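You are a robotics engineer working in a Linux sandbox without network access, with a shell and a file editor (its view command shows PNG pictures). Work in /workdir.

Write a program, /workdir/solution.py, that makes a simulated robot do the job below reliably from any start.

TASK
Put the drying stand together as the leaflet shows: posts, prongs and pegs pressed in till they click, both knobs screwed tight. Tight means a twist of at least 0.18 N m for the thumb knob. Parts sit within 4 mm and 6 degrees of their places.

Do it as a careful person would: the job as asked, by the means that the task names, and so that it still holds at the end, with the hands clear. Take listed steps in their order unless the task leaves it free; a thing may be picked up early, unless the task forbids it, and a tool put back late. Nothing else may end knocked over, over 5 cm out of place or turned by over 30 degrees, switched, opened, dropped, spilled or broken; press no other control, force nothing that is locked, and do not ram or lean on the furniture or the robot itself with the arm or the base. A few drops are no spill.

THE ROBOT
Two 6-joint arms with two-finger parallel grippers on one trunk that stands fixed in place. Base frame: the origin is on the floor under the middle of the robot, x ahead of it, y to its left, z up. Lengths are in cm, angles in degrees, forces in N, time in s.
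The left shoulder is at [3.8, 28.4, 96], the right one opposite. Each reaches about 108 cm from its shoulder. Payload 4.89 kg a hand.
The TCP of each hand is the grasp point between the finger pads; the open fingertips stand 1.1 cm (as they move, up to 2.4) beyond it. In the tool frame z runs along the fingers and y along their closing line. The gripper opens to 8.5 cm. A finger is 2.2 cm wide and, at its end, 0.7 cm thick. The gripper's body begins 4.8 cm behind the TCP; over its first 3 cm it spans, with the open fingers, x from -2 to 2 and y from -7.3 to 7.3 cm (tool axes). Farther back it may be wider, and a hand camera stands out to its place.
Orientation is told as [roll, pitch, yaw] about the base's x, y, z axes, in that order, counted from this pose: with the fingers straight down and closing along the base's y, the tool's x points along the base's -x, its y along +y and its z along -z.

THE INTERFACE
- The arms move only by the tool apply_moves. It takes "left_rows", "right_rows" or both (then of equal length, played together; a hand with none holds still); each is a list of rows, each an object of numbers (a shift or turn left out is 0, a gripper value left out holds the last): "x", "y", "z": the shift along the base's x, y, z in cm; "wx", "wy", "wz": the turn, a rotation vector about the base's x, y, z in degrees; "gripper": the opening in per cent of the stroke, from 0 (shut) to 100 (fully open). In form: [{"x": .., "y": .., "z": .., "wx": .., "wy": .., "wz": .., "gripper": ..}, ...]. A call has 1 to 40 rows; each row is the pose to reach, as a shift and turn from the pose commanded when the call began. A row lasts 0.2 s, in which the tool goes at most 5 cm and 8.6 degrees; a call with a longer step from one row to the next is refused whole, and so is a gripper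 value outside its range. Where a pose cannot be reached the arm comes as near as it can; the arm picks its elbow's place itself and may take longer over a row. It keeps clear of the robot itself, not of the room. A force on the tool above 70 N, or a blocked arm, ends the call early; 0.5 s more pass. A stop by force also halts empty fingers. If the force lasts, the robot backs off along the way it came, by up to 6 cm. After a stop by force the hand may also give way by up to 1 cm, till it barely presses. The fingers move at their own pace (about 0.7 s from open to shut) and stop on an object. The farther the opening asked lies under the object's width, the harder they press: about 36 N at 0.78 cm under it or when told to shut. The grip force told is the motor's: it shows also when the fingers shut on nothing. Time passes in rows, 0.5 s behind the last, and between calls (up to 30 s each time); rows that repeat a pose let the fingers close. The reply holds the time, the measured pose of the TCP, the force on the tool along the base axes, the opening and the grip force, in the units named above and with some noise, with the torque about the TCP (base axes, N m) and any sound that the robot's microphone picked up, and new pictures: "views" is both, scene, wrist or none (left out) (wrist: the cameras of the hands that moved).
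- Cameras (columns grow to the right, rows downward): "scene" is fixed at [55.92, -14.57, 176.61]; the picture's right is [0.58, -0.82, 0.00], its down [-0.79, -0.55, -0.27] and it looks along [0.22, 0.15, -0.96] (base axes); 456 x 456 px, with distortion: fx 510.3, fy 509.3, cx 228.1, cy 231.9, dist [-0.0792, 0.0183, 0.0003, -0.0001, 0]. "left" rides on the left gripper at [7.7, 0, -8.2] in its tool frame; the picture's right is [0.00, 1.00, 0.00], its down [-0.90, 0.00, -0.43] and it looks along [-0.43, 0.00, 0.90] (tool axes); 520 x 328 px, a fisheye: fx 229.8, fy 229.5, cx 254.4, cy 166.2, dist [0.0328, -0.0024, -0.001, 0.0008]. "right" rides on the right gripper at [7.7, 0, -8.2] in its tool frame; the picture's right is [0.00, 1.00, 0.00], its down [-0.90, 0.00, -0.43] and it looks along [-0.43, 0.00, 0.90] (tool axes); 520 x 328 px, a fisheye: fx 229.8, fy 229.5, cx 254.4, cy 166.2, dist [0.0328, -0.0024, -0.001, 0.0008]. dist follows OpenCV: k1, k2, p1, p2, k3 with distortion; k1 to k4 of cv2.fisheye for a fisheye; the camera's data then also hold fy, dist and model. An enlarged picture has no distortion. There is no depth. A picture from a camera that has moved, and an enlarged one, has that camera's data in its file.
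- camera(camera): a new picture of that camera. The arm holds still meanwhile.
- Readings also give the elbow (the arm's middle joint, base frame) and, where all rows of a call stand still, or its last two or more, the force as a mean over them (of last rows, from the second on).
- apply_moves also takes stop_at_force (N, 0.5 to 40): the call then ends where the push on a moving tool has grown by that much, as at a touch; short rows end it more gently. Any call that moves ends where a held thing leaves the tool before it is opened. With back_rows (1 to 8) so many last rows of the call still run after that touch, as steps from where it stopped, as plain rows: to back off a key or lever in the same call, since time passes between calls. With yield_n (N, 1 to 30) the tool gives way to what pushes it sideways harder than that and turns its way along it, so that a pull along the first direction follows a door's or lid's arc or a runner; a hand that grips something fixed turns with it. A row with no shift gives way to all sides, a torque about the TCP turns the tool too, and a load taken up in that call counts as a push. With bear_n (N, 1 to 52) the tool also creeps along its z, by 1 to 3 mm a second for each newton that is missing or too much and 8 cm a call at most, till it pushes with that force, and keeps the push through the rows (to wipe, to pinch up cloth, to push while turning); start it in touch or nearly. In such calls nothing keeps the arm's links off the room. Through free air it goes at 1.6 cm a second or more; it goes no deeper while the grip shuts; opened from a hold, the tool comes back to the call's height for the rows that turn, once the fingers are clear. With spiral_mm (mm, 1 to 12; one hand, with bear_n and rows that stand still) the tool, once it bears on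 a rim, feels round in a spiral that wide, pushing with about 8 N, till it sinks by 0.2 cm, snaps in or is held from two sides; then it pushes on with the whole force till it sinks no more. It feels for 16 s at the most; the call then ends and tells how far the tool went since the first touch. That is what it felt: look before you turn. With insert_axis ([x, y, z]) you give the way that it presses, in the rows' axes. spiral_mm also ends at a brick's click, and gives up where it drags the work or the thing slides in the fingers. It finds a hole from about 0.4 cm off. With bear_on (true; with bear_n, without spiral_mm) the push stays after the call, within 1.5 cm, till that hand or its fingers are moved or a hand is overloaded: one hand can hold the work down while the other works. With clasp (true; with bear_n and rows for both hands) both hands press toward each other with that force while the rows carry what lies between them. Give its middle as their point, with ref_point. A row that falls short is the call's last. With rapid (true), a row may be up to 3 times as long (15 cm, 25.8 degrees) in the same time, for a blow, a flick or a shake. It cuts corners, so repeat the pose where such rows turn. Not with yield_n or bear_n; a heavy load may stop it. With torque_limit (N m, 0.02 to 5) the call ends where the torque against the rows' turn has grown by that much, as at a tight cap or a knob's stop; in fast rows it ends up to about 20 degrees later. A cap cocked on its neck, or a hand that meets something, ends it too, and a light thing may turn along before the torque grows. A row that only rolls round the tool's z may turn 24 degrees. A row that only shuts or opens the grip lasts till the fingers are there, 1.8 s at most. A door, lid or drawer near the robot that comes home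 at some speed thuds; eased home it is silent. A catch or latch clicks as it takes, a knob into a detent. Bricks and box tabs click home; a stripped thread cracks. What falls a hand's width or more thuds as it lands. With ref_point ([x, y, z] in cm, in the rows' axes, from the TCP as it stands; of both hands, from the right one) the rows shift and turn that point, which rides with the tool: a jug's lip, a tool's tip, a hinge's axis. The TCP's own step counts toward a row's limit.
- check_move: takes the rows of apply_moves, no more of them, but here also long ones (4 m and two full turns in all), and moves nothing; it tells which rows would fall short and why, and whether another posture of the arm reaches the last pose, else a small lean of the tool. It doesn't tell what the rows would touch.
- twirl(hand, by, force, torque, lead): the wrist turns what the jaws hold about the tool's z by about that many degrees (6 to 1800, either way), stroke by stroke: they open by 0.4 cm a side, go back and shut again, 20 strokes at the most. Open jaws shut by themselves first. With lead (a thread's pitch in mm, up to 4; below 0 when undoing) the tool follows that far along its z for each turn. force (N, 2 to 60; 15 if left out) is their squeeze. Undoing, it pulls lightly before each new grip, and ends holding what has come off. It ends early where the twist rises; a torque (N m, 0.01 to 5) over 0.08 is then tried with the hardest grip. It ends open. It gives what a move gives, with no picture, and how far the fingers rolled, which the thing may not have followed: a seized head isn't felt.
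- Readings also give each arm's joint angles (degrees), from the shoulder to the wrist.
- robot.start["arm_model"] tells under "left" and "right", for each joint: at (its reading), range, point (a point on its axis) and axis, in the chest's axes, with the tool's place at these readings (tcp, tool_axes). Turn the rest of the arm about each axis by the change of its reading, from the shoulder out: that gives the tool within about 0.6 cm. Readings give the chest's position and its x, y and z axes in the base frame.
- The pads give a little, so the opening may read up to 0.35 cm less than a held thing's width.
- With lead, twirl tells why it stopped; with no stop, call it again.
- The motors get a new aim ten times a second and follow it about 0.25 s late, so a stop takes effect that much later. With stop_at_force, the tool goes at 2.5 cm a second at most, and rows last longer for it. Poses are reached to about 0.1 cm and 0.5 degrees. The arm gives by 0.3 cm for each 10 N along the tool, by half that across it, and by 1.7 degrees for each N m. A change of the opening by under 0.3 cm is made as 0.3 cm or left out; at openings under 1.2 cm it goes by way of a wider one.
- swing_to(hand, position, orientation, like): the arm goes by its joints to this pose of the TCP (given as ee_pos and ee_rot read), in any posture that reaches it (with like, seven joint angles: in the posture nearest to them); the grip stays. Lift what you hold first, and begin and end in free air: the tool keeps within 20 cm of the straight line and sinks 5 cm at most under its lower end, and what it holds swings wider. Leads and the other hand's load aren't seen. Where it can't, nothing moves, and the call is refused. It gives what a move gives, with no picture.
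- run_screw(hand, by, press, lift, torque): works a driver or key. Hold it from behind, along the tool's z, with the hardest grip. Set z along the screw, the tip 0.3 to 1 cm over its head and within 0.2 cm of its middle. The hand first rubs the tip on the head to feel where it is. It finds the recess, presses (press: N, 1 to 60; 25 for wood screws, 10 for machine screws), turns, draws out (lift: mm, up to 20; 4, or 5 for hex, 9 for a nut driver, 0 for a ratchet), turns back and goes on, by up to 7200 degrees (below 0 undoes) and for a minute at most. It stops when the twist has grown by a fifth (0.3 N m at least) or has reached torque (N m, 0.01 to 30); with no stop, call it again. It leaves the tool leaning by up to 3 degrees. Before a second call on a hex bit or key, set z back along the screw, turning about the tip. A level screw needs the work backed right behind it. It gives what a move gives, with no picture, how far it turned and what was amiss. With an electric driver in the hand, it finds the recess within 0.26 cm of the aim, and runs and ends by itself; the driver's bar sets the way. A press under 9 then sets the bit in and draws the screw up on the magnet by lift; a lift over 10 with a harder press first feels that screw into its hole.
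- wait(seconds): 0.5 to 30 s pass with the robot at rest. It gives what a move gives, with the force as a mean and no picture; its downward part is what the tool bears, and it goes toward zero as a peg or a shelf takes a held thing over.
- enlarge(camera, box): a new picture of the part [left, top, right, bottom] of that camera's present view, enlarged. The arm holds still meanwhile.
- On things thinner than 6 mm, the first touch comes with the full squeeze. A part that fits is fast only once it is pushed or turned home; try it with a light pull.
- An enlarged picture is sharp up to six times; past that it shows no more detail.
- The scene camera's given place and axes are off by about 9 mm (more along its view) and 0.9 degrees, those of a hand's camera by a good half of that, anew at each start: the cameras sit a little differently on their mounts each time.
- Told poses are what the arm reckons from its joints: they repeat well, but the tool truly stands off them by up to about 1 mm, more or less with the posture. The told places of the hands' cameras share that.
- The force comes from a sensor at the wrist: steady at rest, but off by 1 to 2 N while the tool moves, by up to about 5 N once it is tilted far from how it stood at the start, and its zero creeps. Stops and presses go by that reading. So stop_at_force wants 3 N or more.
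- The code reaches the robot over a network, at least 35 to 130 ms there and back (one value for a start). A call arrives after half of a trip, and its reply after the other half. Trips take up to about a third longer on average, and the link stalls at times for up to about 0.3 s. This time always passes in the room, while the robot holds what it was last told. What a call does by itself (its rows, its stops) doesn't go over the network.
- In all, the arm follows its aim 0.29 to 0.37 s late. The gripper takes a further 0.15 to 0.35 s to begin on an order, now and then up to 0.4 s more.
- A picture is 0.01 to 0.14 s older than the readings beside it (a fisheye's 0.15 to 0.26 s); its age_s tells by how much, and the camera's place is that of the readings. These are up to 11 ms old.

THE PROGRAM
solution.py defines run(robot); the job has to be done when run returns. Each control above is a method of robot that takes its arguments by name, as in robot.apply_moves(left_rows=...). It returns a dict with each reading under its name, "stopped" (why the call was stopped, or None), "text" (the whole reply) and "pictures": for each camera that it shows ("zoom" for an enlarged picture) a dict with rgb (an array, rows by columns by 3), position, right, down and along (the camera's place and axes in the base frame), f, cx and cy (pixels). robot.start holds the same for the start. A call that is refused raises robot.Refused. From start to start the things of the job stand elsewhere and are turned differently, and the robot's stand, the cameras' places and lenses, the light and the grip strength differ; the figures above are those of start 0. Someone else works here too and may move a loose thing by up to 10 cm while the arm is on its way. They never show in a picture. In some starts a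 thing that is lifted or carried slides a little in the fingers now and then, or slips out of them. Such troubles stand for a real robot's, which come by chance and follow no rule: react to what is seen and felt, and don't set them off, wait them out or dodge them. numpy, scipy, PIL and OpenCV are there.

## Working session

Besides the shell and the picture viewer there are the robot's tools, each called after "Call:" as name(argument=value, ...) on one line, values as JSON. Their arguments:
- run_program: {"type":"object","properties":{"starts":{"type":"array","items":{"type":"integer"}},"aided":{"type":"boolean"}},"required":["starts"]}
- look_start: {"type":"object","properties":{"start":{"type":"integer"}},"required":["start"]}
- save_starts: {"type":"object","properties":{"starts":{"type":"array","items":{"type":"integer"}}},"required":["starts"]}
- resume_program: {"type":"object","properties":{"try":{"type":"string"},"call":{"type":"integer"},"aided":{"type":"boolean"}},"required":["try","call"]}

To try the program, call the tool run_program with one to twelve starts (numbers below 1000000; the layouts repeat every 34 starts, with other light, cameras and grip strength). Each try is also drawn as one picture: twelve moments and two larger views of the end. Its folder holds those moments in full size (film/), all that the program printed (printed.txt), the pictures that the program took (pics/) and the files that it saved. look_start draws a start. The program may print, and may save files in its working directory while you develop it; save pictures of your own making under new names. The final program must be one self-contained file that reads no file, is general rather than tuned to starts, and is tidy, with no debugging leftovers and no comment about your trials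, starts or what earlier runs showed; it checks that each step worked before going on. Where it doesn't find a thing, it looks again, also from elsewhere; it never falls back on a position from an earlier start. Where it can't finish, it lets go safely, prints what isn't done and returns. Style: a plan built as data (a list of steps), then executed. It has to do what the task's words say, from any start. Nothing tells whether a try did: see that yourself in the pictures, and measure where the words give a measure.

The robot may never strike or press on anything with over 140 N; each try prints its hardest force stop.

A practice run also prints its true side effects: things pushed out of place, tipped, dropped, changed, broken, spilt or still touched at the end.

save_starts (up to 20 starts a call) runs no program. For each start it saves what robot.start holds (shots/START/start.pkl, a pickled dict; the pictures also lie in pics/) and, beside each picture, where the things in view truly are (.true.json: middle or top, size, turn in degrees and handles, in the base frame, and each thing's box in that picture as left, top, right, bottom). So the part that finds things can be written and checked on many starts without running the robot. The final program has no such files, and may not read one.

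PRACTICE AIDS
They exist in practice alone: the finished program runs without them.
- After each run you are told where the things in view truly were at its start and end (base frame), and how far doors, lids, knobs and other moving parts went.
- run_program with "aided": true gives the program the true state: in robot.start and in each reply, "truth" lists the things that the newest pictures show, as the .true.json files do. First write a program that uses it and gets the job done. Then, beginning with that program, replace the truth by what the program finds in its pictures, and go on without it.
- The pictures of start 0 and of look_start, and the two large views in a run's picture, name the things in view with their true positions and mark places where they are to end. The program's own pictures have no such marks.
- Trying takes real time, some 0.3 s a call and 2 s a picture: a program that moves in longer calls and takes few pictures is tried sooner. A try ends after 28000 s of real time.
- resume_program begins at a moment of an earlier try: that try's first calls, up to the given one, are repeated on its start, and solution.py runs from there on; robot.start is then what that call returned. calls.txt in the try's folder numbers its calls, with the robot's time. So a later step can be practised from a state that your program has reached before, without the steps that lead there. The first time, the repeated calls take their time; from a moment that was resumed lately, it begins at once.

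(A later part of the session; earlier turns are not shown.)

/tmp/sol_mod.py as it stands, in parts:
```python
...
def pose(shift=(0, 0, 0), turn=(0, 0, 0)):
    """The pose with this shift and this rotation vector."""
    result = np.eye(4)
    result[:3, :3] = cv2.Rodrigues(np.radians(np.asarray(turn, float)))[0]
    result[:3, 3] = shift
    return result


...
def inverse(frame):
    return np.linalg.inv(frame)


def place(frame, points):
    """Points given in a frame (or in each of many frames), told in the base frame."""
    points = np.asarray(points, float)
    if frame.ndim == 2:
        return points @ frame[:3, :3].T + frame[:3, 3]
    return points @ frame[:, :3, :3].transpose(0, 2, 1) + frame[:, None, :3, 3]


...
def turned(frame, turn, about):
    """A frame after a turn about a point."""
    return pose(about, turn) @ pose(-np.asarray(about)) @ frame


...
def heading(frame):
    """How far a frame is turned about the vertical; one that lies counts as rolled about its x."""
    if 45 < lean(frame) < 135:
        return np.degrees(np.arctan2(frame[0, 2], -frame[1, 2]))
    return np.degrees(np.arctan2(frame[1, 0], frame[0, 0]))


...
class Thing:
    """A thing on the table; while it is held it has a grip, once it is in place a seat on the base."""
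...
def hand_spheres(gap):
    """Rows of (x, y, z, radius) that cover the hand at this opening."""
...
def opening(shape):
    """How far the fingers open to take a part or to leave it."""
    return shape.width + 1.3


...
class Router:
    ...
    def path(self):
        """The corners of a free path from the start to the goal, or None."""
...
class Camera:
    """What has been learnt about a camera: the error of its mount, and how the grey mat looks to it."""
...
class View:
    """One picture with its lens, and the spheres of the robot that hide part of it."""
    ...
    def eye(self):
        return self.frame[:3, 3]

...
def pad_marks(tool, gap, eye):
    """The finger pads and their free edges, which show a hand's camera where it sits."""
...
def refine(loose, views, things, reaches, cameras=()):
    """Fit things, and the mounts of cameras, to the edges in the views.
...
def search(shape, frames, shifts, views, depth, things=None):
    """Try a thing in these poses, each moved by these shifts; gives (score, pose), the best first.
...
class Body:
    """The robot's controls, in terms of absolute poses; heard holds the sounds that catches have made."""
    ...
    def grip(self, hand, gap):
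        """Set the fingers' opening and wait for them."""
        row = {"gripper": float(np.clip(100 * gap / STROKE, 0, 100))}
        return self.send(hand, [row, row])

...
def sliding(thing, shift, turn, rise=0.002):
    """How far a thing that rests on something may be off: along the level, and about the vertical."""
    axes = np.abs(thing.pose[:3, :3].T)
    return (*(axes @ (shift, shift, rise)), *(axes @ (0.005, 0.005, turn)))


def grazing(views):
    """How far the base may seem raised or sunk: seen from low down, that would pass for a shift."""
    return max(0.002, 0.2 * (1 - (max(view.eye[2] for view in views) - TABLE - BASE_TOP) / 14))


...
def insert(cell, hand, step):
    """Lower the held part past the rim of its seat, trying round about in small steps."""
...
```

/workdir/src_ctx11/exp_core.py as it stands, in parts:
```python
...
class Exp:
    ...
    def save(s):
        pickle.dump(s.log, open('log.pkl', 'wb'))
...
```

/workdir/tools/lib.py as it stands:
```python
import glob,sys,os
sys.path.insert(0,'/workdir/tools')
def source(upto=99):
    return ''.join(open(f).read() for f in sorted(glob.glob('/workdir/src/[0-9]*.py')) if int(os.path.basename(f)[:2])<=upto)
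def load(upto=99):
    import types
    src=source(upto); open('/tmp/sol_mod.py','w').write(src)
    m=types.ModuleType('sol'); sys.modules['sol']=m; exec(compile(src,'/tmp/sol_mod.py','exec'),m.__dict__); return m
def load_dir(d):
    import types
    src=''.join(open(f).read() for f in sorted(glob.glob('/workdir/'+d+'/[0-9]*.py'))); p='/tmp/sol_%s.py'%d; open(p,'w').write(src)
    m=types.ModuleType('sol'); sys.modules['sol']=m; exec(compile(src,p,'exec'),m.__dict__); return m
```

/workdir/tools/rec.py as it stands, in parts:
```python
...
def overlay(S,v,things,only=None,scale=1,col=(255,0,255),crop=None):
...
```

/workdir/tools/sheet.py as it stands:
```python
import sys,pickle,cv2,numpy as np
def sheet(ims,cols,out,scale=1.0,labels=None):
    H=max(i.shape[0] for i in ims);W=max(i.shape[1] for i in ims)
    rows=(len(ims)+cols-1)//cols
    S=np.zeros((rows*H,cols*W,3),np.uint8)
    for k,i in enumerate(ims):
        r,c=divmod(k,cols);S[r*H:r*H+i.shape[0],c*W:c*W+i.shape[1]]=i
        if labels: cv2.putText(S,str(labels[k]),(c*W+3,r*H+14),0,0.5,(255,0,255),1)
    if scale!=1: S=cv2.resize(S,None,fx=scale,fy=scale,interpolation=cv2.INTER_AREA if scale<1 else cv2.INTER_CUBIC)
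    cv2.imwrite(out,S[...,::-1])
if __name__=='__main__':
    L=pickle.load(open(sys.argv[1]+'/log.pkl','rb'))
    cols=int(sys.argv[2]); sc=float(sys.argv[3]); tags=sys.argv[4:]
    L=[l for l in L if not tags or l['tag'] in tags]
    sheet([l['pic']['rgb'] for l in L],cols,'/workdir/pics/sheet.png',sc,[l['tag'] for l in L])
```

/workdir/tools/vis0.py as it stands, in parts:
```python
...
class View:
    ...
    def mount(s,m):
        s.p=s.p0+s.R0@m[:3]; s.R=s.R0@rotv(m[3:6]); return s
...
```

```bash
cd /workdir; cat src/20_things.py; sed -n 1,371p src/50_vision.py
```

```text
# ---------------------------------------------------------------------------- the things

TABLE, TABLE_EDGE = 74.0, 61.0
BASE_TOP, SOCKET_DEPTH, PIN_LENGTH, POST_HEIGHT, RAIL_HEIGHT = 3.5, 2.7, 1.5, 17.0, 1.2
BOARD_TOP, RIDGE_TOP, BLOCK_TOP = 0.8, 1.8, 2.6
SOCKETS = [(12.0, 4.6), (-12.0, 4.6)]
PRONG_HOLES = [(-13.8, -3.0), (-7.0, -3.0)]
PEG_HOLES = [(-0.2, -3.0), (6.6, -3.0)]
RING, RING_FLOOR, RING_HEIGHT = (13.2, -3.0), 3.4, 0.8


@dataclass(eq=False)
class Shape:
    """A kind of thing.  Its frame has the origin at the middle of its foot and z up.

    width is what the fingers span, and lying how far it leans when it rests on its side.
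    """
    name: str
    solids: list
    width: float = 0.0
    symmetry: int = 1
    lying: float = 90.0
    holes: list = field(default_factory=list)
    rims: list = field(default_factory=list)
    spheres: np.ndarray = None

    @cached_property
    def height(self):
        return max(solid.corners[:, 2].max() for solid in self.solids)

    @cached_property
    def core(self):
        """Points that lie well inside the thing."""
        if self.spheres is not None:
            return self.spheres[:, :3]
        body = self.solids[0]
        return place(body.frame, grid((-0.8, 0.8), (-0.8, 0.8), 0.2) * body.half)

    @cached_property
    def girth(self):
        """About how long the thing's outline is."""
        return 2 * np.ptp(np.vstack([solid.corners for solid in self.solids]), axis=0).sum()


def column(low, high, radius):
    """Spheres that cover an upright rod."""
    heights = np.linspace(low + 0.6 * radius, high - 0.6 * radius,
                          int((high - low) / radius / 1.2) + 1)
    return np.array([(0, 0, z, 1.1 * radius) for z in heights])


def slab(half_x, half_y, height, colour):
    """A box that is recognised by its top face."""
    return [box((-half_x, half_x), (-half_y, half_y), (0, height - 0.02)),
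            box((-half_x, half_x), (-half_y, half_y), (height - 0.02, height), colour)]


def rod(name, height, pin, colour):
    solids = [lathe([(2.0, 0.65), (height - 0.3, 0.65), (height, 0.48)], colour),
              lathe([(PIN_LENGTH, 0.9), (1.56, 0.95), (1.9, 0.95), (2.0, 0.85)], colour),
              lathe([(0, 0.53 * pin), (0.45, pin), (PIN_LENGTH, pin)], colour)]
    spheres = np.vstack([column(0, PIN_LENGTH, pin), [(0, 0, 1.7, 1.0)], column(2, height, 0.65)])
    slope = np.degrees(0.3 / (height - 2.2))
    return Shape(name, solids, width=1.3, symmetry=0, lying=90 + slope, spheres=spheres)


POST = Shape("post", [box((-0.9, 0.9), (-0.9, 0.9), (0, POST_HEIGHT), "wood"),
                      lathe([(POST_HEIGHT, 0.4), (19, 0.4)])],
             width=1.8, symmetry=4,
             spheres=np.vstack([column(0.3, POST_HEIGHT, 1.1), column(POST_HEIGHT, 19, 0.45)]))
STUD = Shape("stud", [lathe([(POST_HEIGHT, 0.4), (19, 0.4)], "steel")])
PRONG = rod("prong", 15.0, 0.5, "cream")
PEG = rod("peg", 9.5, 0.4, "green")
RODS = (POST, PRONG, PEG)
RAIL = Shape("rail", slab(14, 1.1, RAIL_HEIGHT, "wood"),
             width=2.2, symmetry=2, holes=[circle(x, 0, RAIL_HEIGHT, 0.56) for x in (-12, 12)],
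             spheres=np.array([(x, y, 0.6, 0.8) for x in np.linspace(-13.4, 13.4, 25)
                               for y in (-0.5, 0.5)]))
RAIL_ON_EDGE = Shape("rail", slab(14, 0.6, 2.2, "wood"), width=1.2, symmetry=2,
                     spheres=np.array([(x, 0, z, 0.8) for x in np.linspace(-13.4, 13.4, 25)
                                       for z in (0.6, 1.6)]))
KNOB = Shape("knob", [lathe([(0, 1.41), (1.6, 1.46), (2.0, 1.26)], "cream")], width=3.0, symmetry=0,
             holes=[circle(0, 0, 0, 0.45)],
             spheres=np.c_[circle(0, 0, 1.0, 0.55, 6), np.full(6, 1.15)])
HOLDER = Shape("holder", [lathe([(0, 2.45), (0.25, 2.7), (8.8, 2.7)], "steel")], width=5.4, symmetry=0,
               rims=[circle(0, 0, 8.8, 2.58)],
               spheres=np.vstack([np.c_[circle(0, 0, z, 1.7, 10), np.full(10, 1.15)]
                                  for z in np.linspace(0.9, 7.9, 6)]))
BASE = Shape("base", slab(17, 7, BASE_TOP, "white")
             + [lathe([(RING_FLOOR, 3.2), (RING_FLOOR + RING_HEIGHT, 3.2)], "cream", *RING)],
             holes=[rectangle(*at, BASE_TOP, 0.94, 0.94) for at in SOCKETS]
             + [circle(*at, BASE_TOP, 0.54) for at in PRONG_HOLES]
             + [circle(*at, BASE_TOP, 0.44) for at in PEG_HOLES])
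BOARD = Shape("board", [box((-15.4, 15.4), (-8.5, 8.25), (0, BOARD_TOP), "board"),
                        box((-15.4, 15.4), (3.0, 8.25), (BOARD_TOP, BLOCK_TOP), "board")]
              + [box((x - 0.5, x + 0.5), (-8.0, -4.6), (BOARD_TOP, RIDGE_TOP)) for x in (-8, 8)])
BOARD_SLOTS = [(shape, pose((x, 5.2, z))) for shape, x, z in (
    (POST, -12.5, 0.8), (POST, -7.5, 0.8), (PRONG, -2.5, 1.1), (PRONG, 2.5, 1.1),
    (PEG, 7.5, 1.1), (PEG, 12.5, 1.1))]
STOCKED_BOARD = Shape("board", BOARD.solids + [solid.at(slot) for shape, slot in BOARD_SLOTS
                                              for solid in shape.solids])
LEAFLET = Shape("leaflet", [solid.at(pose((0, 0, 0.6), (-30, 0, 0))) for solid in (
    box((-21, 21), (0, 0.1), (0, 29.7), "white"), box((-19, 19), (0.2, 6), (2, 27)))]
                + [box((-21, 21), (15, 22), (0, 26))])
ROOM = [box((TABLE_EDGE, 140), (-110, 110), (0, TABLE)), box((122, 140), (-110, 110), (0, 200)),
        box((20, 140), (-110, -82), (0, 200)), box((-25, 22), (-50, 50), (0, 90))]


@dataclass(eq=False)
class Thing:
    """A thing on the table; while it is held it has a grip, once it is in place a seat on the base."""
    shape: Shape
    pose: np.ndarray
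    grip: np.ndarray = None
    seat: np.ndarray = None

    @property
    def is_loose(self):
        return self.seat is None and self.grip is None

    @property
    def solids(self):
        return [solid.at(self.pose) for solid in self.shape.solids]

    @property
    def middle(self):
        return place(self.pose, (0, 0, self.shape.height / 2))

    @property
    def hinge(self):
        """The point, in its own frame, that the thing would turn about."""
        if self.grip is None:
            return self.shape.height / 2 * UP
        return place(self.grip, (0, 0, 0.5))


def resting(shape, level, yaw, roll=0):
    """The pose in which a thing, rolled about its x axis, lies on a level, its middle over the origin."""
    frame = yawed(yaw) @ pose(turn=(roll, 0, 0)) @ pose(-shape.height / 2 * UP)
    lowest = min(place(frame, solid.corners)[:, 2].min() for solid in shape.solids)
    return shifted(frame, (level - lowest) * UP)


# ---------------------------------------------------------------------------- seeing

# A colour is a stretch in the plane (log R/G, log G/B), counted from the grey of the mat.
COLOURS = {"white": ((-0.06, -0.02), (0.015, 0.015), 0.028),
           "rim": ((-0.11, -0.11), (0.08, 0.08), 0.04),
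           "steel": ((-0.04, -0.04), (0.27, 0.33), 0.07),
           "cream": ((0.0, 0.17), (0.09, 0.35), 0.04),
           "wood": ((0.15, 0.23), (0.29, 0.44), 0.035),
           "board": ((0.2, 0.14), (0.3, 0.26), 0.028),
           "green": ((-0.18, 0.25), (-0.29, 0.41), 0.055)}
TONES = np.array([[0.3, 2, 0], [0.5, -2, 2], [0.2, 0, -2]], np.float32)
PIXEL_OFFSET = 0.25
WHITE_LEVEL = 264
USUAL_GREY = np.array([1.06, 1.0, 0.925], np.float32)


def brightness(levels):
    """The logarithm of the light that gives these pixel values."""
    return np.log(0.015 - np.log(1 - np.minimum(levels, 255) / WHITE_LEVEL))


def hues_of(rgb, cast=1.0, brightest=255):
    """Four layers: the two hues, the brightness, and how near any channel comes to glare."""
    red, green, blue = np.moveaxis(brightness(rgb / cast), -1, 0)
    glare = brightness(rgb.max(axis=-1) * 255 / brightest)
    return np.stack([red - green, green - blue, green, glare], axis=-1)


@dataclass
class Camera:
    """What has been learnt about a camera: the error of its mount, and how the grey mat looks to it."""
    mount: np.ndarray = field(default_factory=lambda: np.zeros(6))
    grey: np.ndarray = None


class View:
    """One picture with its lens, and the spheres of the robot that hide part of it."""

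    def __init__(self, picture, camera, screens):
        self.camera, self.screens, self.marks = camera, screens, []
        left, _, right = np.linalg.svd(np.c_[picture["right"], picture["down"], picture["along"]])
        self.told = pose(picture["position"])
        self.told[:3, :3] = left @ right
        self.model, self.distortion = picture.get("model"), picture.get("dist")
        self.focal = np.array([picture["f"], picture.get("fy", picture["f"])])
        self.centre = np.array([picture["cx"], picture["cy"]]) - PIXEL_OFFSET * bool(self.model)
        self.blur = 1.0 if self.model else 1.6
        rgb = picture["rgb"].astype(np.float32)
        self.size = np.array(rgb.shape[1::-1])
        self.tones = rgb @ TONES
        rgb = cv2.GaussianBlur(rgb, (0, 0), 0.6 * self.blur)
        if camera.grey is None:
            camera.grey = self.commonest_colour(rgb)
        cast = np.sqrt(camera.grey / camera.grey[1] / USUAL_GREY)
        brightest = max(225, np.percentile(rgb[::2, ::2], 99.96)) if self.model == "fisheye" else 255
        self.hues = hues_of(rgb, cast, float(brightest))
        self.hues[..., :2] -= hues_of(camera.grey, cast)[:2]

    @property
    def frame(self):
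        return self.told @ pose(self.camera.mount[:3], self.camera.mount[3:])

    @property
    def eye(self):
        return self.frame[:3, 3]

    def scale(self, points):
        """How many pixels a centimetre takes at these points."""
        return self.focal[0] / length(points - self.eye)

    def pixels(self, points):
        frame = self.frame
        local = (points - frame[:3, 3]) @ frame[:3, :3]
        flat, depth, k = local[..., :2], local[..., 2:], self.distortion
        if self.model == "fisheye":
            radius = length(flat)[..., None] + 1e-9
            angle = np.minimum(np.arctan2(radius, depth), 1.5)
            flat = flat / radius * angle * np.polyval([*k[::-1], 1], angle ** 2)
        else:
            flat = flat / np.maximum(depth, 0.01)
            if self.model:
                square = np.minimum((flat ** 2).sum(axis=-1, keepdims=True), 1)
                tangent = np.array([k[3], k[2]])
                flat = (flat * (np.polyval([k[4], k[1], k[0], 1], square) + 2 * (flat @ tangent)[..., None])
                        + square * tangent)
        return flat * self.focal + self.centre

    def within(self, pixels, margin=2.0):
        margin = np.asarray(margin)[..., None]
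        inside = ((pixels > margin) & (pixels < self.size - 1 - margin)).all(axis=-1)
        if self.model == "fisheye":
            inside &= length(pixels - self.centre) < 0.47 * self.size[0] - margin[..., 0]
        return inside

    @staticmethod
    def sample(layers, pixels):
        flat = pixels.reshape(-1, 2).astype(np.float32)
        padded = np.resize(flat, (len(flat) // 1000 + 1, 1000, 2))
        values = cv2.remap(layers, padded, None, cv2.INTER_LINEAR, borderMode=cv2.BORDER_REPLICATE)
        return values.reshape(-1, layers.shape[2])[:len(flat)].reshape(*pixels.shape[:-1], layers.shape[2])

    def commonest_colour(self, rgb):
        """The colour that most of the table's working area shows, which is the grey mat's."""
        pixels = self.pixels(grid((66, 96), (-25, 45), 1.0) + TABLE * UP)
        colours = self.sample(rgb, pixels[self.within(pixels)])
        colours = colours[brightness(colours[:, 1]) > -1.4]
        hues = hues_of(colours)[:, :2]
        alike = length(hues[::5, None] - hues) < 0.03
        return np.median(colours[alike[alike.sum(axis=1).argmax()]], axis=0)

    def differs(self, earlier, points):
        """Which points look different from how they did in an earlier picture taken from the same place."""
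        change = cv2.GaussianBlur(self.hues - earlier.hues, (0, 0), 1.2)
        change = cv2.dilate(np.abs(change), np.ones((5, 5)))
        return contrast(self.sample(change, self.pixels(points)), 0) > 0.3

    def shows(self, points, solids):
        """Which points lie in the picture with neither the robot nor a solid in front."""
        eye = self.eye
        rays, far = unit(points - eye), length(points - eye)
        free = self.within(self.pixels(points))
        centres = self.screens[:, :3] - eye
        along = rays @ centres.T
        free &= ~((along > 0) & (along - self.screens[:, 3] < far[:, None])
                  & (length(centres) ** 2 - along ** 2 < self.screens[:, 3] ** 2)).any(axis=1)
        for solid in solids:
            free &= solid.entry(eye, rays) > far - 0.15
        return free


def likeness(hues, colour):
    """How well these hues fit a colour, from 0 to 1; the hue of a highlight is less sure."""
    start, end, spread = COLOURS[colour]
    spread = spread * (1 + 4 * np.clip(hues[..., 3] - 0.3, 0, 1.2) ** 1.5)
    run, offset = np.subtract(end, start), hues[..., :2] - start
    offset = offset - np.clip(offset @ run / (run @ run), 0, 1)[..., None] * run
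    return np.exp(-0.5 * (offset ** 2).sum(axis=-1) / spread ** 2)


def contrast(first, second):
    return length((first - second)[..., :3] * (3, 3, 1))


def border_likeness(inner, outer, colour):
    """How well pairs of hues fit the inside and the outside of an edge of a thing of this colour.

    Where the light has burnt the picture out, a pale thing shows no colour of its own.
    """
    step = inner[..., 2] - outer[..., 2]
    if colour == "dark":
        return np.clip(-step / 0.35, 0, 1)
    if colour in ("steel", "rim"):
        return np.minimum(1, contrast(inner, outer) / 0.25) * likeness(inner, colour)
    same_light = np.exp(-(np.maximum(step, 0) / 0.2) ** 2) if colour != "board" else 1
    burnt = np.clip((inner[..., 3] - 0.95) / 0.3, 0, 0.7) * (inner[..., 0] < 0.05) * (colour == "cream")
    return np.maximum(likeness(inner, colour), burnt) * (1 - likeness(outer, colour) * same_light)


@dataclass
class Edges:
    """Points on a thing's edges, in its frame, each with its tangent and the way to the outside."""
    points: np.ndarray
    tangents: np.ndarray
    outward: np.ndarray
    colours: np.ndarray

    def __getitem__(self, chosen):
        return Edges(*(values[chosen] for values in vars(self).values()))

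    def __len__(self):
        return len(self.points)


def trace(polygon, normal, spacing, fewest, colour):
    """Evenly spaced edge points round a convex polygon; normal(points) is the plane's normal there."""
    sides = np.roll(polygon, -1, axis=0) - polygon
    run = np.r_[0, np.cumsum(length(sides))]
    count = int(max(fewest, run[-1] / spacing))
    along = (np.arange(count) + 0.5) * run[-1] / count
    side = np.searchsorted(run, along) - 1
    tangents = unit(sides[side])
    points = polygon[side] + (along - run[side])[:, None] * tangents
    outward = unit(np.cross(tangents, normal(points)))
    outward *= np.sign((outward * (points - polygon.mean(axis=0))).sum(axis=1))[:, None]
    return Edges(points, tangents, outward, np.full(count, colour, "U8"))


def outline(shape, frame, eye, spacing, fewest=20):
    """The edges that a thing in this pose shows to the eye: its silhouette, holes and rims."""
    eye = place(inverse(frame), eye)
    found = []
    for solid in shape.solids:
        if not solid.colour:
            continue
        rays = unit(solid.corners - eye)
        axis = unit(rays.mean(axis=0))
        flat = (rays / np.maximum(rays @ axis, 0.02)[:, None]) @ np.linalg.svd(axis[None])[2][1:].T
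        hull = cv2.convexHull(np.float32(1000 * flat), returnPoints=False)[:, 0]
        edges = trace(solid.corners[hull], lambda points: points - eye, spacing, fewest, solid.colour)
        rays = unit(edges.points + 0.04 * edges.outward - eye)
        bare = np.ones(len(edges), bool)
        for other in shape.solids:
            if other is not solid and other.colour == solid.colour:
                bare &= np.isinf(other.entry(eye, rays))
        found.append(edges[bare])
    for polygons, colour in ((shape.holes, "dark"), (shape.rims, "rim")):
        found += [trace(polygon, lambda points: UP, spacing, fewest, colour) for polygon in polygons
                  if unit(eye - polygon[0])[2] * (1 if polygon[0, 2] else -1) > 0.25]
    return Edges(*map(np.concatenate, zip(*(vars(edges).values() for edges in found))))


def visible_outline(thing, view, things, spacing=None):
    spacing = spacing or max(5 * view.blur / view.scale(thing.middle),
                             thing.shape.girth / (160 if view.model else 600))
    edges = outline(thing.shape, thing.pose, view.eye, spacing)
    others = [solid for other in things if other is not thing for solid in other.solids]
    points = place(thing.pose, edges.points + 0.04 * edges.outward)
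    return edges[view.shows(points, others + thing.solids)]


def pad_marks(tool, gap, eye):
    """The finger pads and their free edges, which show a hand's camera where it sits."""
    tip = fingertip(gap) - 0.3
    pads = Shape("pads", [box((-PAD_HALF_WIDTH, PAD_HALF_WIDTH), (side, side + np.copysign(0.7, side)),
                              (tip - PAD_LENGTH, tip), "dark") for side in (gap / 2, -gap / 2)])
    edges = outline(pads, tool, eye, 0.1)
    across, behind = np.abs(edges.points[:, 1]) - gap / 2, tip - edges.points[:, 2]
    return Thing(pads, tool), edges[(behind < 0.4) | (across < 0.01) & (behind < 1.5)]


def measure_edges(view, frame, edges, reach):
    """Look across each edge point, up to reach to either side, for the edge in the picture.

    Gives the pixels found, the normals there, and how well each looks like the edge sought.
    """
    points = place(frame, edges.points)
    pixels = view.pixels(points)
    along = unit(view.pixels(points + 0.01 * edges.tangents @ frame[:3, :3].T) - pixels)
    normals = along[:, ::-1] * (1, -1)
    out = view.pixels(points + 0.01 * edges.outward @ frame[:3, :3].T) - pixels
    normals *= np.sign((normals * out).sum(axis=1))[:, None]
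    radius = np.clip(reach * view.scale(points), 1.5 * view.blur, 40)
    depth = round(3.5 * view.blur)
    count = int(2 * radius.max()) + depth + 1
    offsets = np.arange(-count, count + 1) / 2
    lines = pixels[:, None] + offsets[:, None] * normals[:, None]
    tones = sum(view.sample(view.tones, lines + side * along[:, None]) for side in (-1, 0, 1)) / 3
    slope = 2 * ndimage.gaussian_filter1d(tones, 1.3 * view.blur, axis=1, order=1)
    strength = length(slope)
    hues = view.sample(view.hues, lines)
    inner, outer = np.roll(hues, depth, axis=1), np.roll(hues, -depth, axis=1)
    fit = np.zeros(strength.shape)
    for colour in set(edges.colours):
        rows = edges.colours == colour
        fit[rows] = border_likeness(inner[rows], outer[rows], colour)
    peak = (strength >= np.roll(strength, 1, axis=1)) & (strength > np.roll(strength, -1, axis=1))
    peak &= (np.abs(offsets) <= radius[:, None]) & (strength > 2.5 / view.blur)
    merit = peak * np.sqrt(strength) * (fit + 0.1) * np.exp(-0.5 * (offsets / radius[:, None]) ** 2)
    rows, best = np.arange(len(edges)), merit[:, 1:-1].argmax(axis=1) + 1
    before, top, after = (strength[rows, best + step] for step in (-1, 0, 1))
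    offset = offsets[best] + 0.25 * (before - after) / np.minimum(before - 2 * top + after, -1e-6)
    seen = pixels + offset[:, None] * normals
    found = (merit[rows, best] > 0) & view.within(seen, 3 * view.blur)
    return np.where(found[:, None], seen, pixels), normals, found * (fit[rows, best] + 0.1) / 1.1


def refine(loose, views, things, reaches, cameras=()):
    """Fit things, and the mounts of cameras, to the edges in the views.

    loose maps each thing to how far it may well be off: three shifts and three turns, along
    its own axes and about its hinge.  Gives for each thing the share of its edges that fit, as
    a mean over their colours.
    """
    starts = {thing: thing.pose for thing in loose}
    scales = np.array([*loose.values()] + [(0.6, 0.6, 0.6, 0.6, 0.6, 0.6)] * len(cameras), float)

    def adopt(values):
        changes = values.reshape(-1, 6) * scales
        for (thing, start), change in zip(starts.items(), changes):
            thing.pose = start @ pose(thing.hinge + change[:3], change[3:]) @ pose(-thing.hinge)
        for camera, change in zip(cameras, changes[len(starts):]):
            camera.mount = change

    def misses(thing, view, edges, seen, normals):
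        return ((view.pixels(place(thing.pose, edges.points)) - seen) * normals).sum(axis=1)

    def residuals(values):
        adopt(values)
        return np.concatenate([values] + [weight * misses(*sight) for sight, weight in weighted])

    values = np.concatenate([np.zeros(6 * len(starts))] + [camera.mount / 0.6 for camera in cameras])
    for reach in reaches:
        sights = []
        for view in views:
            subjects = [(thing, visible_outline(thing, view, things)) for thing in loose]
            for thing, edges in subjects + (view.marks if cameras and reach < 0.5 else []):
                if len(edges):
                    seen, normals, fit = measure_edges(view, thing.pose, edges, reach)
                    noise = max(0.45 * view.blur, reach * view.scale(thing.middle) / 6)
                    sights.append(((thing, view, edges, seen, normals), fit, noise))
        for _ in range(3):
            weighted = [(sight, np.sqrt(fit / (noise ** 2 + misses(*sight) ** 2 / 2) / 4))
                        for sight, fit, noise in sights]
            values = least_squares(residuals, values, method="lm", max_nfev=2).x
            adopt(values)
    tallies = {thing: {} for thing in loose}
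    for sight, fit, noise in sights:
        good, colours = (fit > 0.3) * np.exp(-0.5 * (misses(*sight) / noise / 1.8) ** 2), sight[2].colours
        for colour in set(colours):
            tallies.get(sight[0], {}).setdefault(colour, []).extend(good[colours == colour])
    return {thing: np.mean([np.mean(good) for good in kinds.values() if len(good) > 8] or [0.0])
            for thing, kinds in tallies.items()}


def agreement(thing, views, things):
    """How closely a thing's edges lie on those in the views, from 0 to 1.

    In each view the few edges that run across count as much as those that run upright.
    """
    shares = []
    for view in views:
        edges = visible_outline(thing, view, things, 3 * view.blur / view.scale(thing.middle))
        if len(edges):
            seen, normals, fit = measure_edges(view, thing.pose, edges, 0.1)
            misses = length(seen - view.pixels(place(thing.pose, edges.points))) / view.blur
            good, across = (fit > 0.3) * np.exp(-0.5 * misses ** 2), np.abs(normals[:, 1]) > 0.7
            shares += [good[some].mean() for some in (across, ~across) if some.sum() > 4]
    return np.mean(shares or [0.0])


def scores_in(view, shape, frame, shifts, things, depth, count):
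    """How well the colours on either side of a thing's edges fit, from 0 to 1, for each shift.

    Edges that cannot be seen, or along which the colour changes, count as a poor fit.
    """
    edges = outline(shape, frame, view.eye, shape.girth / 60, 4)
    edges = edges[np.unique(np.linspace(0, len(edges) - 1, count).astype(int))]
    points = place(frame, edges.points)
    steps = depth * np.array([-edges.outward, edges.outward, -edges.tangents, edges.tangents])
    pixels = view.pixels((points + steps @ frame[:3, :3].T)[:, None] + shifts[:, None])
    known = view.within(pixels[1])
    if things is not None:
        known &= view.shows(points + shifts.mean(axis=0),
                            [solid for other in things for solid in other.solids])
    inner, outer, behind, ahead = (view.sample(view.hues, side) for side in pixels)
    across, along = contrast(inner, outer) ** 2, contrast(behind, ahead) ** 2
    fit = across / (across + 2 * along + 1e-4)
    for colour in set(edges.colours):
        some = edges.colours == colour
        fit[:, some] *= border_likeness(inner[:, some], outer[:, some], colour)
    weights = np.where(known, 1, 0.3)
    return (weights * np.where(known, fit, 0.2)).sum(axis=1) / weights.sum(axis=1)


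def search(shape, frames, shifts, views, depth, things=None):
    """Try a thing in these poses, each moved by these shifts; gives (score, pose), the best first.

    If the shifts are small, things may list what can hide it.
    """
    results = []
    for frame in frames:
        alive = shifts
        for count, survivors in ((14, 400), (90, 150))[len(shifts) < 300:]:
            scores = np.mean([scores_in(view, shape, frame, alive, things, depth, count)
                              for view in views], axis=0)
            best = np.argsort(-scores)[:survivors]
            alive, scores = alive[best], scores[best]
        results += [(score, shifted(frame, shift)) for score, shift in zip(scores, alive)]
    return sorted(results, key=lambda result: -result[0])
```

```bash
cd /workdir; cat src/60_body.py; ls runs/030_start29 | head; cat runs/030_start29/pics/161*.json; cat tools/st.py | head -50
```

```text
# ---------------------------------------------------------------------------- moving

MOST_ROWS = 40
TOUCH = 4.0
GIVE_DOWN, GIVE_ASIDE = 0.052, 0.03


class Trouble(Exception):
    """A step did not go as planned; weight tells how much patience that uses up."""

    def __init__(self, why, weight=1):
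        super().__init__(why)
        self.weight = weight


def eased(efforts):
    """Where the rows of a move lie, as shares of it, given its effort (in rows) so far at each share."""
    total = efforts[-1]
    count = int(np.ceil(total + 1.5))
    speeds = np.minimum(1, 0.35 * np.minimum(np.arange(count) + 1, count - np.arange(count)))
    while speeds.sum() < total:
        speeds = np.insert(speeds, count // 2, 1.0)
    return np.interp(np.cumsum(speeds) / speeds.sum() * total, efforts,
                     np.linspace(0, 1, len(efforts)))


def nearest_on(path, tool):
    """The pose on a path that is nearest to the tool's."""
    fine = np.linspace(path[:-1], path[1:], 20).reshape(-1, 4, 4)
    best = fine[length(((fine - tool) * (15, 15, 15, 1)).reshape(-1, 16)).argmin()]
    return pose(best[:3, 3], Rotation.from_matrix(best[:3, :3]).as_rotvec(degrees=True))


class Body:
    """The robot's controls, in terms of absolute poses; heard holds the sounds that catches have made."""

    def __init__(self, robot):
        self.robot = robot
        self.readings = dict(robot.start)
        self.aim = {hand: self.tool(hand) for hand in HANDS}
        self.cameras = {name: Camera() for name in (*HANDS, "scene")}
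        self.idle = {hand: np.zeros(3) for hand in HANDS}
        self.heard = set()

    def tool(self, hand):
        turn = Rotation.from_euler("xyz", self.readings[hand + "_ee_rot"], degrees=True)
        return pose(self.readings[hand + "_ee_pos"], turn.as_rotvec(degrees=True)) @ TOOL_DOWN

    def gap(self, hand):
        return self.readings[hand + "_finger_gap"]

    def force(self, hand):
        return np.array(self.readings.get(hand + "_mean force") or self.readings[hand + "_contact_force"])

    def torque(self, hand):
        return np.array(self.readings[hand + "_ft_torque"])

    def listen(self, reply):
        self.heard.update(re.findall("snap|pop", str(reply.get("heard"))))
        return reply

    def send(self, hand, rows, **options):
        """One call of apply_moves; gives why it was stopped, or None."""
        try:
            self.readings = self.listen(self.robot.apply_moves(**{hand + "_rows": rows}, **options))
        except self.robot.Refused as refusal:
            raise Trouble(str(refusal)) from refusal
        return self.readings["stopped"]

    def play(self, hand, tools, pressing=False, **options):
        """Go through these poses, one a row; gives why the arm was stopped, or None."""
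        for first in range(0, len(tools), MOST_ROWS):
            chunk, aim = np.array(tools[first:first + MOST_ROWS]), self.aim[hand]
            rows, last = [], np.zeros(3)
            for shift, turn in zip(chunk[:, :3, 3] - aim[:3, 3], turn_between(aim, chunk)):
                last = min(turn, turn - 360 * unit(turn), key=lambda way: length(way - last))
                rows.append(dict(zip(("x", "y", "z", "wx", "wy", "wz"), map(float, [*shift, *last]))))
            stopped = self.send(hand, rows, **options)
            tool = self.tool(hand)
            aim = nearest_on([aim, *chunk], tool) if stopped else chunk[-1]
            astray = length(tool[:3, 3] - aim[:3, 3]) > 0.3 or length(turn_between(tool, aim)) > 1.5
            self.aim[hand] = tool if astray and (stopped or not pressing) else aim
            if stopped and "left the tool" in stopped:
                raise Trouble("the part has slipped out of the fingers")
            if stopped:
                return stopped
        return None

    def line(self, hand, goal, step=2.5, **options):
        """Go straight to a pose, by at most step a row."""
        start = self.aim[hand]
        shift, turn = goal[:3, 3] - start[:3, 3], turn_between(start, goal)
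        shares = eased([0, max(length(shift) / step, length(turn) / 6, 0.01)])
        tools = [shifted(turned(start, share * turn, start[:3, 3]), share * shift) for share in shares]
        return self.play(hand, tools + tools[-1:], **options)

    def shift(self, hand, shift, step=2.5, **options):
        return self.line(hand, shifted(self.aim[hand], shift), step, **options)

    def nudge(self, hand, turn, about):
        """Make a small turn by way of a larger one, which the arm follows more exactly."""
        goal = turned(self.aim[hand], turn, about)
        self.line(hand, shifted(turned(goal, 1.6 * unit(turn), about), 0.3 * UP))
        return self.play(hand, [goal] * 3)

    def pause(self, hand):
        """Hold still, for new readings."""
        self.play(hand, [self.aim[hand]] * 3, pressing=True)

    def tare(self, hand):
        """Note what the force sensor reads while the tool touches nothing."""
        self.pause(hand)
        self.idle[hand] = self.force(hand)

    def bearing(self, hand):
        """How hard the tool pushes down."""
        return (self.force(hand) - self.idle[hand])[2]

    def bear_more(self, hand, force):
        """Move the aim so that a tool that rests on something pushes down this much harder, and straight."""
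        aside = np.clip(self.force(hand) - self.idle[hand], -4, 4) * (1, 1, 0)
        goal = shifted(self.aim[hand], GIVE_ASIDE * aside - GIVE_DOWN * force * UP)
        return self.play(hand, [goal] * 3, pressing=True)

    def bear(self, hand, force):
        """Push down with about this force."""
        for _ in range(5):
            missing = force - self.bearing(hand)
            if abs(missing) < 1 + 0.05 * force:
                return
            self.bear_more(hand, np.clip(missing, -20, 8))

    def relax(self, hand):
        """Stop pushing and pulling."""
        goal = self.aim[hand].copy()
        goal[:3, 3] = self.tool(hand)[:3, 3]
        return self.play(hand, [goal] * 3, pressing=True)

    def follow(self, hand, corners):
        """Go along a path in joint space, slowing down at its corners."""
        tools = []
        for start, end in zip(corners, corners[1:]):
            fine = forward(hand, np.linspace(start, end, 60))[0]
            efforts = np.maximum(length(np.diff(fine[:, :3, 3], axis=0)) / 4.2,
                                 length(turn_between(fine[:-1], fine[1:])) / 7.5) + 1e-6
            shares = eased(np.r_[0, np.cumsum(efforts)])
            tools += list(forward(hand, start + shares[:, None] * (end - start))[0])
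        return self.play(hand, tools + tools[-1:])

    def grip(self, hand, gap):
        """Set the fingers' opening and wait for them."""
        row = {"gripper": float(np.clip(100 * gap / STROKE, 0, 100))}
        return self.send(hand, [row, row])

    def screens(self):
        """The spheres of both arms and hands, which hide things from the cameras."""
        spheres = []
        for hand in HANDS:
            tool, on_hand = self.tool(hand), hand_spheres(self.gap(hand))[:-2]
            spheres += [np.c_[place(tool, on_hand[:, :3]), on_hand[:, 3]],
                        np.c_[forward(hand, solve(hand, tool))[1][0], ARM_RADII]]
        return np.vstack(spheres)

    def look(self, camera):
        picture = self.listen(self.robot.camera(camera=camera))["pictures"][camera]
        view = View(picture, self.cameras[camera], self.screens())
        if camera in HANDS:
            view.marks = [pad_marks(self.tool(camera), self.gap(camera), view.eye)]
        return view

    def zoom(self, camera, view, points):
        """An enlarged picture of the part of a fresh view that shows these points."""
        pixels = view.pixels(np.asarray(points))
        half = np.clip(np.ptp(pixels, axis=0).max() / 2, view.size[0] / 11, view.size.min() / 2 - 1)
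        middle = np.clip((pixels.min(axis=0) + pixels.max(axis=0)) / 2, half, view.size - half - 1)
        corners = [round(value) for value in (*(middle - half), *(middle + half))]
        picture = self.listen(self.robot.enlarge(camera=camera, box=corners))["pictures"]["zoom"]
        return View(picture, self.cameras[camera], self.screens())
calls.txt
film
film.png
pics
printed.txt
solution.py
{"position": [83.35, 3.11, 99.13], "right": [-0.9996, 0.0278, -0.0028], "down": [0.0093, 0.4289, 0.9033], "along": [0.0263, 0.9029, -0.4291], "f": 229.8, "cx": 254.4, "cy": 166.2, "fy": 229.5, "dist": [0.0328, -0.0024, -0.001, 0.0008], "model": "fisheye", "age_s": 0.198}from rec import *
import pickle
def states(d):
    out=[]
    with open(d+'/state.pkl','rb') as f:
        while True:
            try: out.append(pickle.load(f))
            except EOFError: return out
def things_of(S,st): return [S.Thing(getattr(S,n),p,g,s) for n,p,g,s in st['things']]
def setup(S,d,n):
    """body, views and things as at the last snapshot up to call n"""
    d='/workdir/runs/'+d
    st=[s for s in states(d) if s['n']<=n][-1]
    b,V=views(S,d)
    for k,(m,g) in st['cams'].items(): b.cameras[k].mount=m.copy()
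    return b,V,things_of(S,st),st
def F(S,x): return '%s(%.2f,%.2f,%.2f y%.1f t%.1f)' % (x.shape.name, *x.pose[:3, 3], S.heading(x.pose), S.lean(x.pose))
```

```bash
cd /workdir; sed -n 150,215p runs/030_start29/calls.txt | cut -c1-260; grep -n "def grips" -A48 src/40_planning.py
```

```text
150 325.9 s apply_moves
151 328.1 s apply_moves
152 329.8 s apply_moves
153 331.3 s apply_moves
154 335.6 s apply_moves
155 335.6 s camera
156 339.6 s apply_moves
157 340.9 s apply_moves
158 342.4 s apply_moves
159 342.5 s camera
160 342.6 s enlarge
161 344.5 s apply_moves
162 345.8 s apply_moves
163 347.1 s apply_moves
164 348.4 s apply_moves
165 349.7 s apply_moves
166 351.0 s apply_moves
167 352.3 s apply_moves
168 353.8 s apply_moves
169 355.3 s apply_moves
170 357.6 s apply_moves
171 359.3 s apply_moves
172 360.8 s apply_moves
173 363.1 s apply_moves
174 364.9 s apply_moves
175 366.4 s apply_moves
176 368.8 s apply_moves
177 370.5 s apply_moves
178 372.0 s apply_moves
179 374.3 s apply_moves
180 376.0 s apply_moves
181 377.5 s apply_moves
182 379.8 s apply_moves
183 381.5 s apply_moves
184 383.0 s apply_moves
185 385.3 s apply_moves
186 387.2 s apply_moves
187 388.8 s apply_moves
188 391.1 s apply_moves
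189 392.8 s apply_moves
190 394.3 s apply_moves
191 396.5 s apply_moves
192 398.2 s apply_moves
193 399.8 s apply_moves
194 402.0 s apply_moves
195 405.7 s apply_moves
196 407.0 s apply_moves
197 408.4 s apply_moves
198 408.4 s camera
199 408.5 s enlarge
200 410.4 s apply_moves
201 411.7 s apply_moves
202 413.2 s apply_moves
203 414.5 s apply_moves
204 415.8 s apply_moves
205 417.1 s apply_moves
206 418.4 s apply_moves
207 420.1 s apply_moves
208 421.6 s apply_moves
209 423.7 s apply_moves
210 425.4 s apply_moves
211 427.0 s apply_moves
212 429.1 s apply_moves
213 430.8 s apply_moves
214 432.3 s apply_moves
215 434.6 s apply_moves
13:def grips(shape):
14-    """Ways to hold a part, each a tool pose in the part's frame with a cost."""
15-    tip = fingertip(shape.width)
16-    for tilt, cost in TILTS.items():
17-        sin, cos = np.sin(np.radians(tilt)), np.cos(np.radians(tilt))
18-        if shape.name in PAD_HEIGHTS:
19-            for rank, height in enumerate(PAD_HEIGHTS[shape.name]):
20-                grip = tool_pose((0, 0, height), 0, tilt) @ pose((0, 0, PAD_LENGTH / 2 - tip))
21-                yield grip, cost + 0.5 * rank
22-        elif shape is KNOB and abs(tilt) < 50:
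23-            across = 0.4 * sin
24-            back = (0.85 - (PAD_HALF_WIDTH - abs(across)) * abs(sin)) / cos
25-            yield tool_pose((0, 0, 1.2), 0, tilt) @ pose((-across, 0, back - tip)), abs(tilt) / 25
26-        elif shape.name == "rail" and abs(tilt) < 40:
27-            for along, (depth, depth_cost) in itertools.product((5, 4, 6.5, 2.5, 0),
28-                                                                ((1.5, 0), (0.9, 0.4))):
29-                edge = (-along, 0, shape.height - depth + PAD_HALF_WIDTH * abs(sin))
30-                unseen = max(0, 4.5 + min(tilt, 0) / 6 - along)
31-                yield (tool_pose(edge, 0, tilt) @ pose((0, 0, -tip)),
32-                       abs(tilt) / 25 + depth_cost + 0.5 * unseen + 0.05 * along)
33-
34-
35-def shallow_grips(shape, tilts):
36-    """Ways to take a part that lies on its side, with the fingertips just clear of the ground."""
37-    depth, tip = min(shape.width / 2 - 0.22, 1.3), fingertip(shape.width)
38-    for (rank, share), tilt in itertools.product(enumerate((0.78, 0.62, 0.46, 0.3)), tilts):
39-        across = np.sign(tilt) * (depth - PAD_HALF_WIDTH * abs(np.cos(np.radians(tilt))))
40-        yield (tool_pose((across, 0, share * shape.height), 0, tilt) @ pose((0, 0, -tip)),
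41-               abs(abs(tilt) - np.median(np.abs(tilts))) / 20 + 0.5 * rank ** 2 / 3)
42-
43-
44-def onward_grips(part):
45-    """Ways to take a part as it lies, with which it can be held upright."""
46-    if lean(part.pose) < 55:
47-        return list(grips(part.shape))
48-    return list(shallow_grips(part.shape, (46, 54, 62, 70)))
49-
50-
51-def relay_grips(part):
52-    """Ways to take a part as it lies, only to put it down again."""
53-    shape, slant = part.shape, lean(part.pose)
54-    middle = shape.height / 2 * UP
55-    if slant > 135:
56-        return [(turned(grip, (180, 0, 0), middle), cost) for grip, cost in grips(shape)]
57-    ways = list(grips(shape)) if slant < 55 else []
58-    if shape in (RAIL, KNOB) and slant > 4:
59-        ways += [(turned(grip, (roll, 0, 0), middle), cost + abs(roll) / 15)
60-                 for grip, cost in ways for roll in (13, -13, 26, -26) if cost < 1.6]
61-    if shape.name != "rail" and slant > 20:
```

```bash
cd /workdir; ls runs/030_start29/pics/*.png | xargs -n1 basename | tr '\n' ' ' | cut -c1-2500; echo; cat > tools/off29.py <<'EOF'
import sys, json, glob, pickle
sys.path.insert(0,'/workdir/tools')
from st import *
from PIL import Image
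import numpy as np
S=load()
D='/workdir/runs/030_start29/pics/'
start=pickle.load(open('/workdir/shots/29/start.pkl','rb'))
class R: pass
r=R(); r.start=start
b=S.Body(r)
cams={h:S.Camera() for h in ('left','right','scene')}
cit={}
for h in ('left','right'):
    v=S.View(start['pictures'][h],S.Camera(),np.zeros((0,4)))
    cit[h]=S.inverse(b.tool(h))@v.told
def view(n,hand='right',gap=2.2,zoom_of=None):
    f=glob.glob(D+'%03d_*.png'%n)[0]
    p=json.load(open(f[:-4]+'.json')); p['rgb']=np.array(Image.open(f).convert('RGB'))
    v=S.View(p,cams[hand],np.zeros((0,4)))
    tool=zoom_of.tool if zoom_of else v.told@S.inverse(cit[hand])
    on=S.hand_spheres(gap)[:-2]
    v.screens=np.c_[S.place(tool,on[:,:3]),on[:,3]]
    v.tool=tool; v.rgb=p['rgb']
    if not zoom_of: v.marks=[S.pad_marks(tool,gap,v.eye)]
    return v
EOF
grep -n "def overlay" -A22 tools/rec.py; grep -n "def opening" -A4 src/*.py
```

```text
000_left.png 000_right.png 000_scene.png 006_scene.png 009_left.png 011_left.png 014_left.png 016_left.png 021_right.png 023_right.png 026_right.png 028_right.png 031_right.png 033_right.png 036_right.png 038_right.png 041_right.png 044_right.png 046_right.png 049_right.png 051_right.png 054_right.png 056_right.png 059_right.png 061_right.png 064_right.png 068_right.png 071_right.png 075_right.png 077_right.png 079_zoom.png 101_right.png 106_left.png 109_left.png 113_left.png 115_left.png 116_zoom.png 136_left.png 141_right.png 144_scene.png 146_right.png 148_right.png 152_right.png 155_right.png 158_right.png 161_right.png 162_zoom.png 183_right.png 188_right.png 189_zoom.png 230_right.png 231_zoom.png 272_right.png 273_zoom.png 289_scene.png 291_left.png 293_left.png 295_left.png 298_right.png 300_right.png 302_right.png 306_right.png 309_right.png 312_right.png 314_right.png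 315_zoom.png 355_right.png 356_zoom.png 396_right.png 397_zoom.png 437_right.png 438_zoom.png 454_scene.png 456_left.png 458_left.png 460_left.png 463_right.png 465_right.png 467_right.png 470_right.png 473_right.png 477_right.png 479_right.png 480_zoom.png 515_right.png 516_zoom.png 

20:def overlay(S,v,things,only=None,scale=1,col=(255,0,255),crop=None):
21-    im=cv2.resize(v.rgb,None,fx=scale,fy=scale,interpolation=cv2.INTER_CUBIC); U=[]
22-    for t in only or things:
23-        far=S.length(t.middle-v.eye)
24-        e=S.visible_outline(t,v,things,max(5*far/v.focal[0]/scale,t.shape.girth/200))
25-        if len(e):
26-            u=(v.pixels(S.place(t.pose,e.points))+.5)*scale-.5; U.append(u)
27-            for x,y in u: cv2.circle(im,(int(round(x)),int(round(y))),0,col,-1)
28-    if crop and U:
29-        c=np.vstack(U); c=((c.min(0)+c.max(0))/2).astype(int); x=max(0,min(c[0]-crop//2,im.shape[1]-crop)); y=max(0,min(c[1]-crop//2,im.shape[0]-crop)); im=im[y:y+crop,x:x+crop]
30-    return im
31-def iviews(S,d,keep=lambda i,k,r:True):
32-    """like views(), but one at a time; yields (body, view)"""
33-    b=None
34-    with open(d+'/rec.pkl','rb') as f:
35-        i=-1
36-        while True:
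37-            try: n,k,r=pickle.load(f); i+=1
38-            except Exception: return
39-            if b is None: b=S.Body(type('R',(),{'start':r})); continue
40-            if 'left_ee_pos' in r: b.readings=r
41-            for c,p in r['pictures'].items():
42-                cam=k.get('camera',c)
src/40_planning.py:72:def opening(shape):
src/40_planning.py-73-    """How far the fingers open to take a part or to leave it."""
src/40_planning.py-74-    return shape.width + 1.3
src/40_planning.py-75-
src/40_planning.py-76-
```

```bash
cd /workdir; cat > /tmp/a.py <<'EOF'
exec(open('/workdir/tools/off29.py').read())
import cv2
g=S.opening(S.POST)
V=[view(n,gap=g) for n in (21,23,26,28)]
base=S.Thing(S.BASE,S.pose((79.0,20.9,74),(0,0,-92)))
cs=[cams['right']]
S.refine({base:S.sliding(base,1,2)},V,[],(1.5,1.0,.6,.45,.45),cs)
print(S.refine({base:S.sliding(base,.2,1)},V,[],(.3,.3,.2,.12),cs)[base],F(S,base),cams['right'].mount.round(3))
pickle.dump((cams,base.pose),open('/tmp/c29.pkl','wb')) if 0 else None
b0=base.pose.copy()
ims=[]
for n in (161,188,230,272,314,355,396,479):
    w=view(n); z=view(n+1,zoom_of=w)
    base.pose=b0.copy()
    posts=[S.Thing(S.POST,base.pose@S.pose((*s,0.8)),None,S.pose((*s,0.8))) for s in S.SOCKETS]
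    # rail: search over grips
    best=None
    for sh,tilt in [(a,t) for a in [1] for t in [0]]:
        seat=base.pose@S.pose((0,4.6,17.8+3.585))
        frames=[S.turned(seat,t*S.UP,seat[:3,3]) for t in (-1,0,1)]
        sft=np.array([(x,y,zz) for x in np.arange(-.6,.61,.15) for y in np.arange(-.6,.61,.15) for zz in np.arange(-.6,.61,.15)])
        rail=S.Thing(S.RAIL,S.search(S.RAIL,frames,sft,[w,z],0.15,[])[0][1])
        rail.grip=S.inverse(rail.pose)@w.tool
        S.refine({rail:(0.3,0.2,0.2,0.2,0.6,0.6)},[w,z],[base]+posts,(0.3,0.15,0.08,0.05))
    rail.grip=S.inverse(rail.pose)@w.tool
    things=[base,rail]+posts
    rise=S.grazing([w])
    sh=S.refine({base:S.sliding(base,.2,.3,rise)},[w],things,S.FINE)[base]
    for p in posts: p.pose=base.pose@p.seat
    print(n,'base',round(sh,2),F(S,base),'rail',F(S,rail),'grip',rail.grip[:3,3].round(2),'toolyaw',round(S.heading(w.tool),2), 'eye',w.eye.round(1))
    if n in (161,314):
        ims+= [overlay(S,w,things,scale=2),cv2.resize(overlay(S,z,things),(656,656))]
im=np.vstack([np.hstack(ims[:2]),np.hstack(ims[2:])])
Image.fromarray(im).save('/workdir/pics/o29.png')
EOF
python /tmp/a.py
```

```text
0.6583312087526646 base(79.24,20.91,74.00 y-92.1 t0.0) [ 0.171 -0.689  0.364 -0.173  0.471  0.352]
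161 base 0.83 base(79.39,20.81,74.00 y-92.0 t0.0) rail rail(83.93,20.78,95.27 y-91.7 t0.2) grip [ 6.72 -0.01  2.24] toolyaw -91.53 eye [83.2  3.1 98.4]
188 base 0.76 base(79.38,20.76,74.00 y-92.0 t0.0) rail rail(84.03,20.53,95.33 y-91.8 t0.2) grip [ 6.58 -0.01  2.3 ] toolyaw -91.79 eye [83.2  3.1 99.1]
230 base 0.77 base(79.36,20.80,74.00 y-92.0 t0.0) rail rail(84.12,20.53,95.43 y-92.0 t0.3) grip [ 6.58 -0.01  2.32] toolyaw -92.04 eye [83.2  3.1 99.2]
272 base 0.15 base(79.23,20.91,74.10 y-92.1 t0.0) rail rail(84.65,21.32,94.76 y-93.3 t0.0) grip [ 58.56  -3.28 -14.69] toolyaw -90.13 eye [ 78.  -47.9  80.6]
314 base 0.83 base(79.38,20.81,74.00 y-92.0 t0.0) rail rail(84.01,20.86,95.24 y-91.9 t0.1) grip [ 6.74 -0.01  2.29] toolyaw -91.95 eye [83.2  3.2 98.3]
355 base 0.8 base(79.38,20.79,74.00 y-92.0 t0.0) rail rail(84.06,20.57,95.34 y-91.9 t0.3) grip [ 6.73 -0.01  2.28] toolyaw -92.01 eye [83.2  2.9 98.5]
396 base 0.83 base(79.37,20.79,74.00 y-92.0 t0.0) rail rail(84.08,20.61,95.37 y-91.8 t0.1) grip [ 6.74 -0.01  2.28] toolyaw -91.85 eye [83.3  2.9 98.4]
479 base 0.81 base(79.40,20.78,74.00 y-92.0 t0.0) rail rail(84.04,20.79,95.24 y-91.6 t0.1) grip [ 6.56 -0.01  2.22] toolyaw -91.73 eye [83.3  3.3 98.3]
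```

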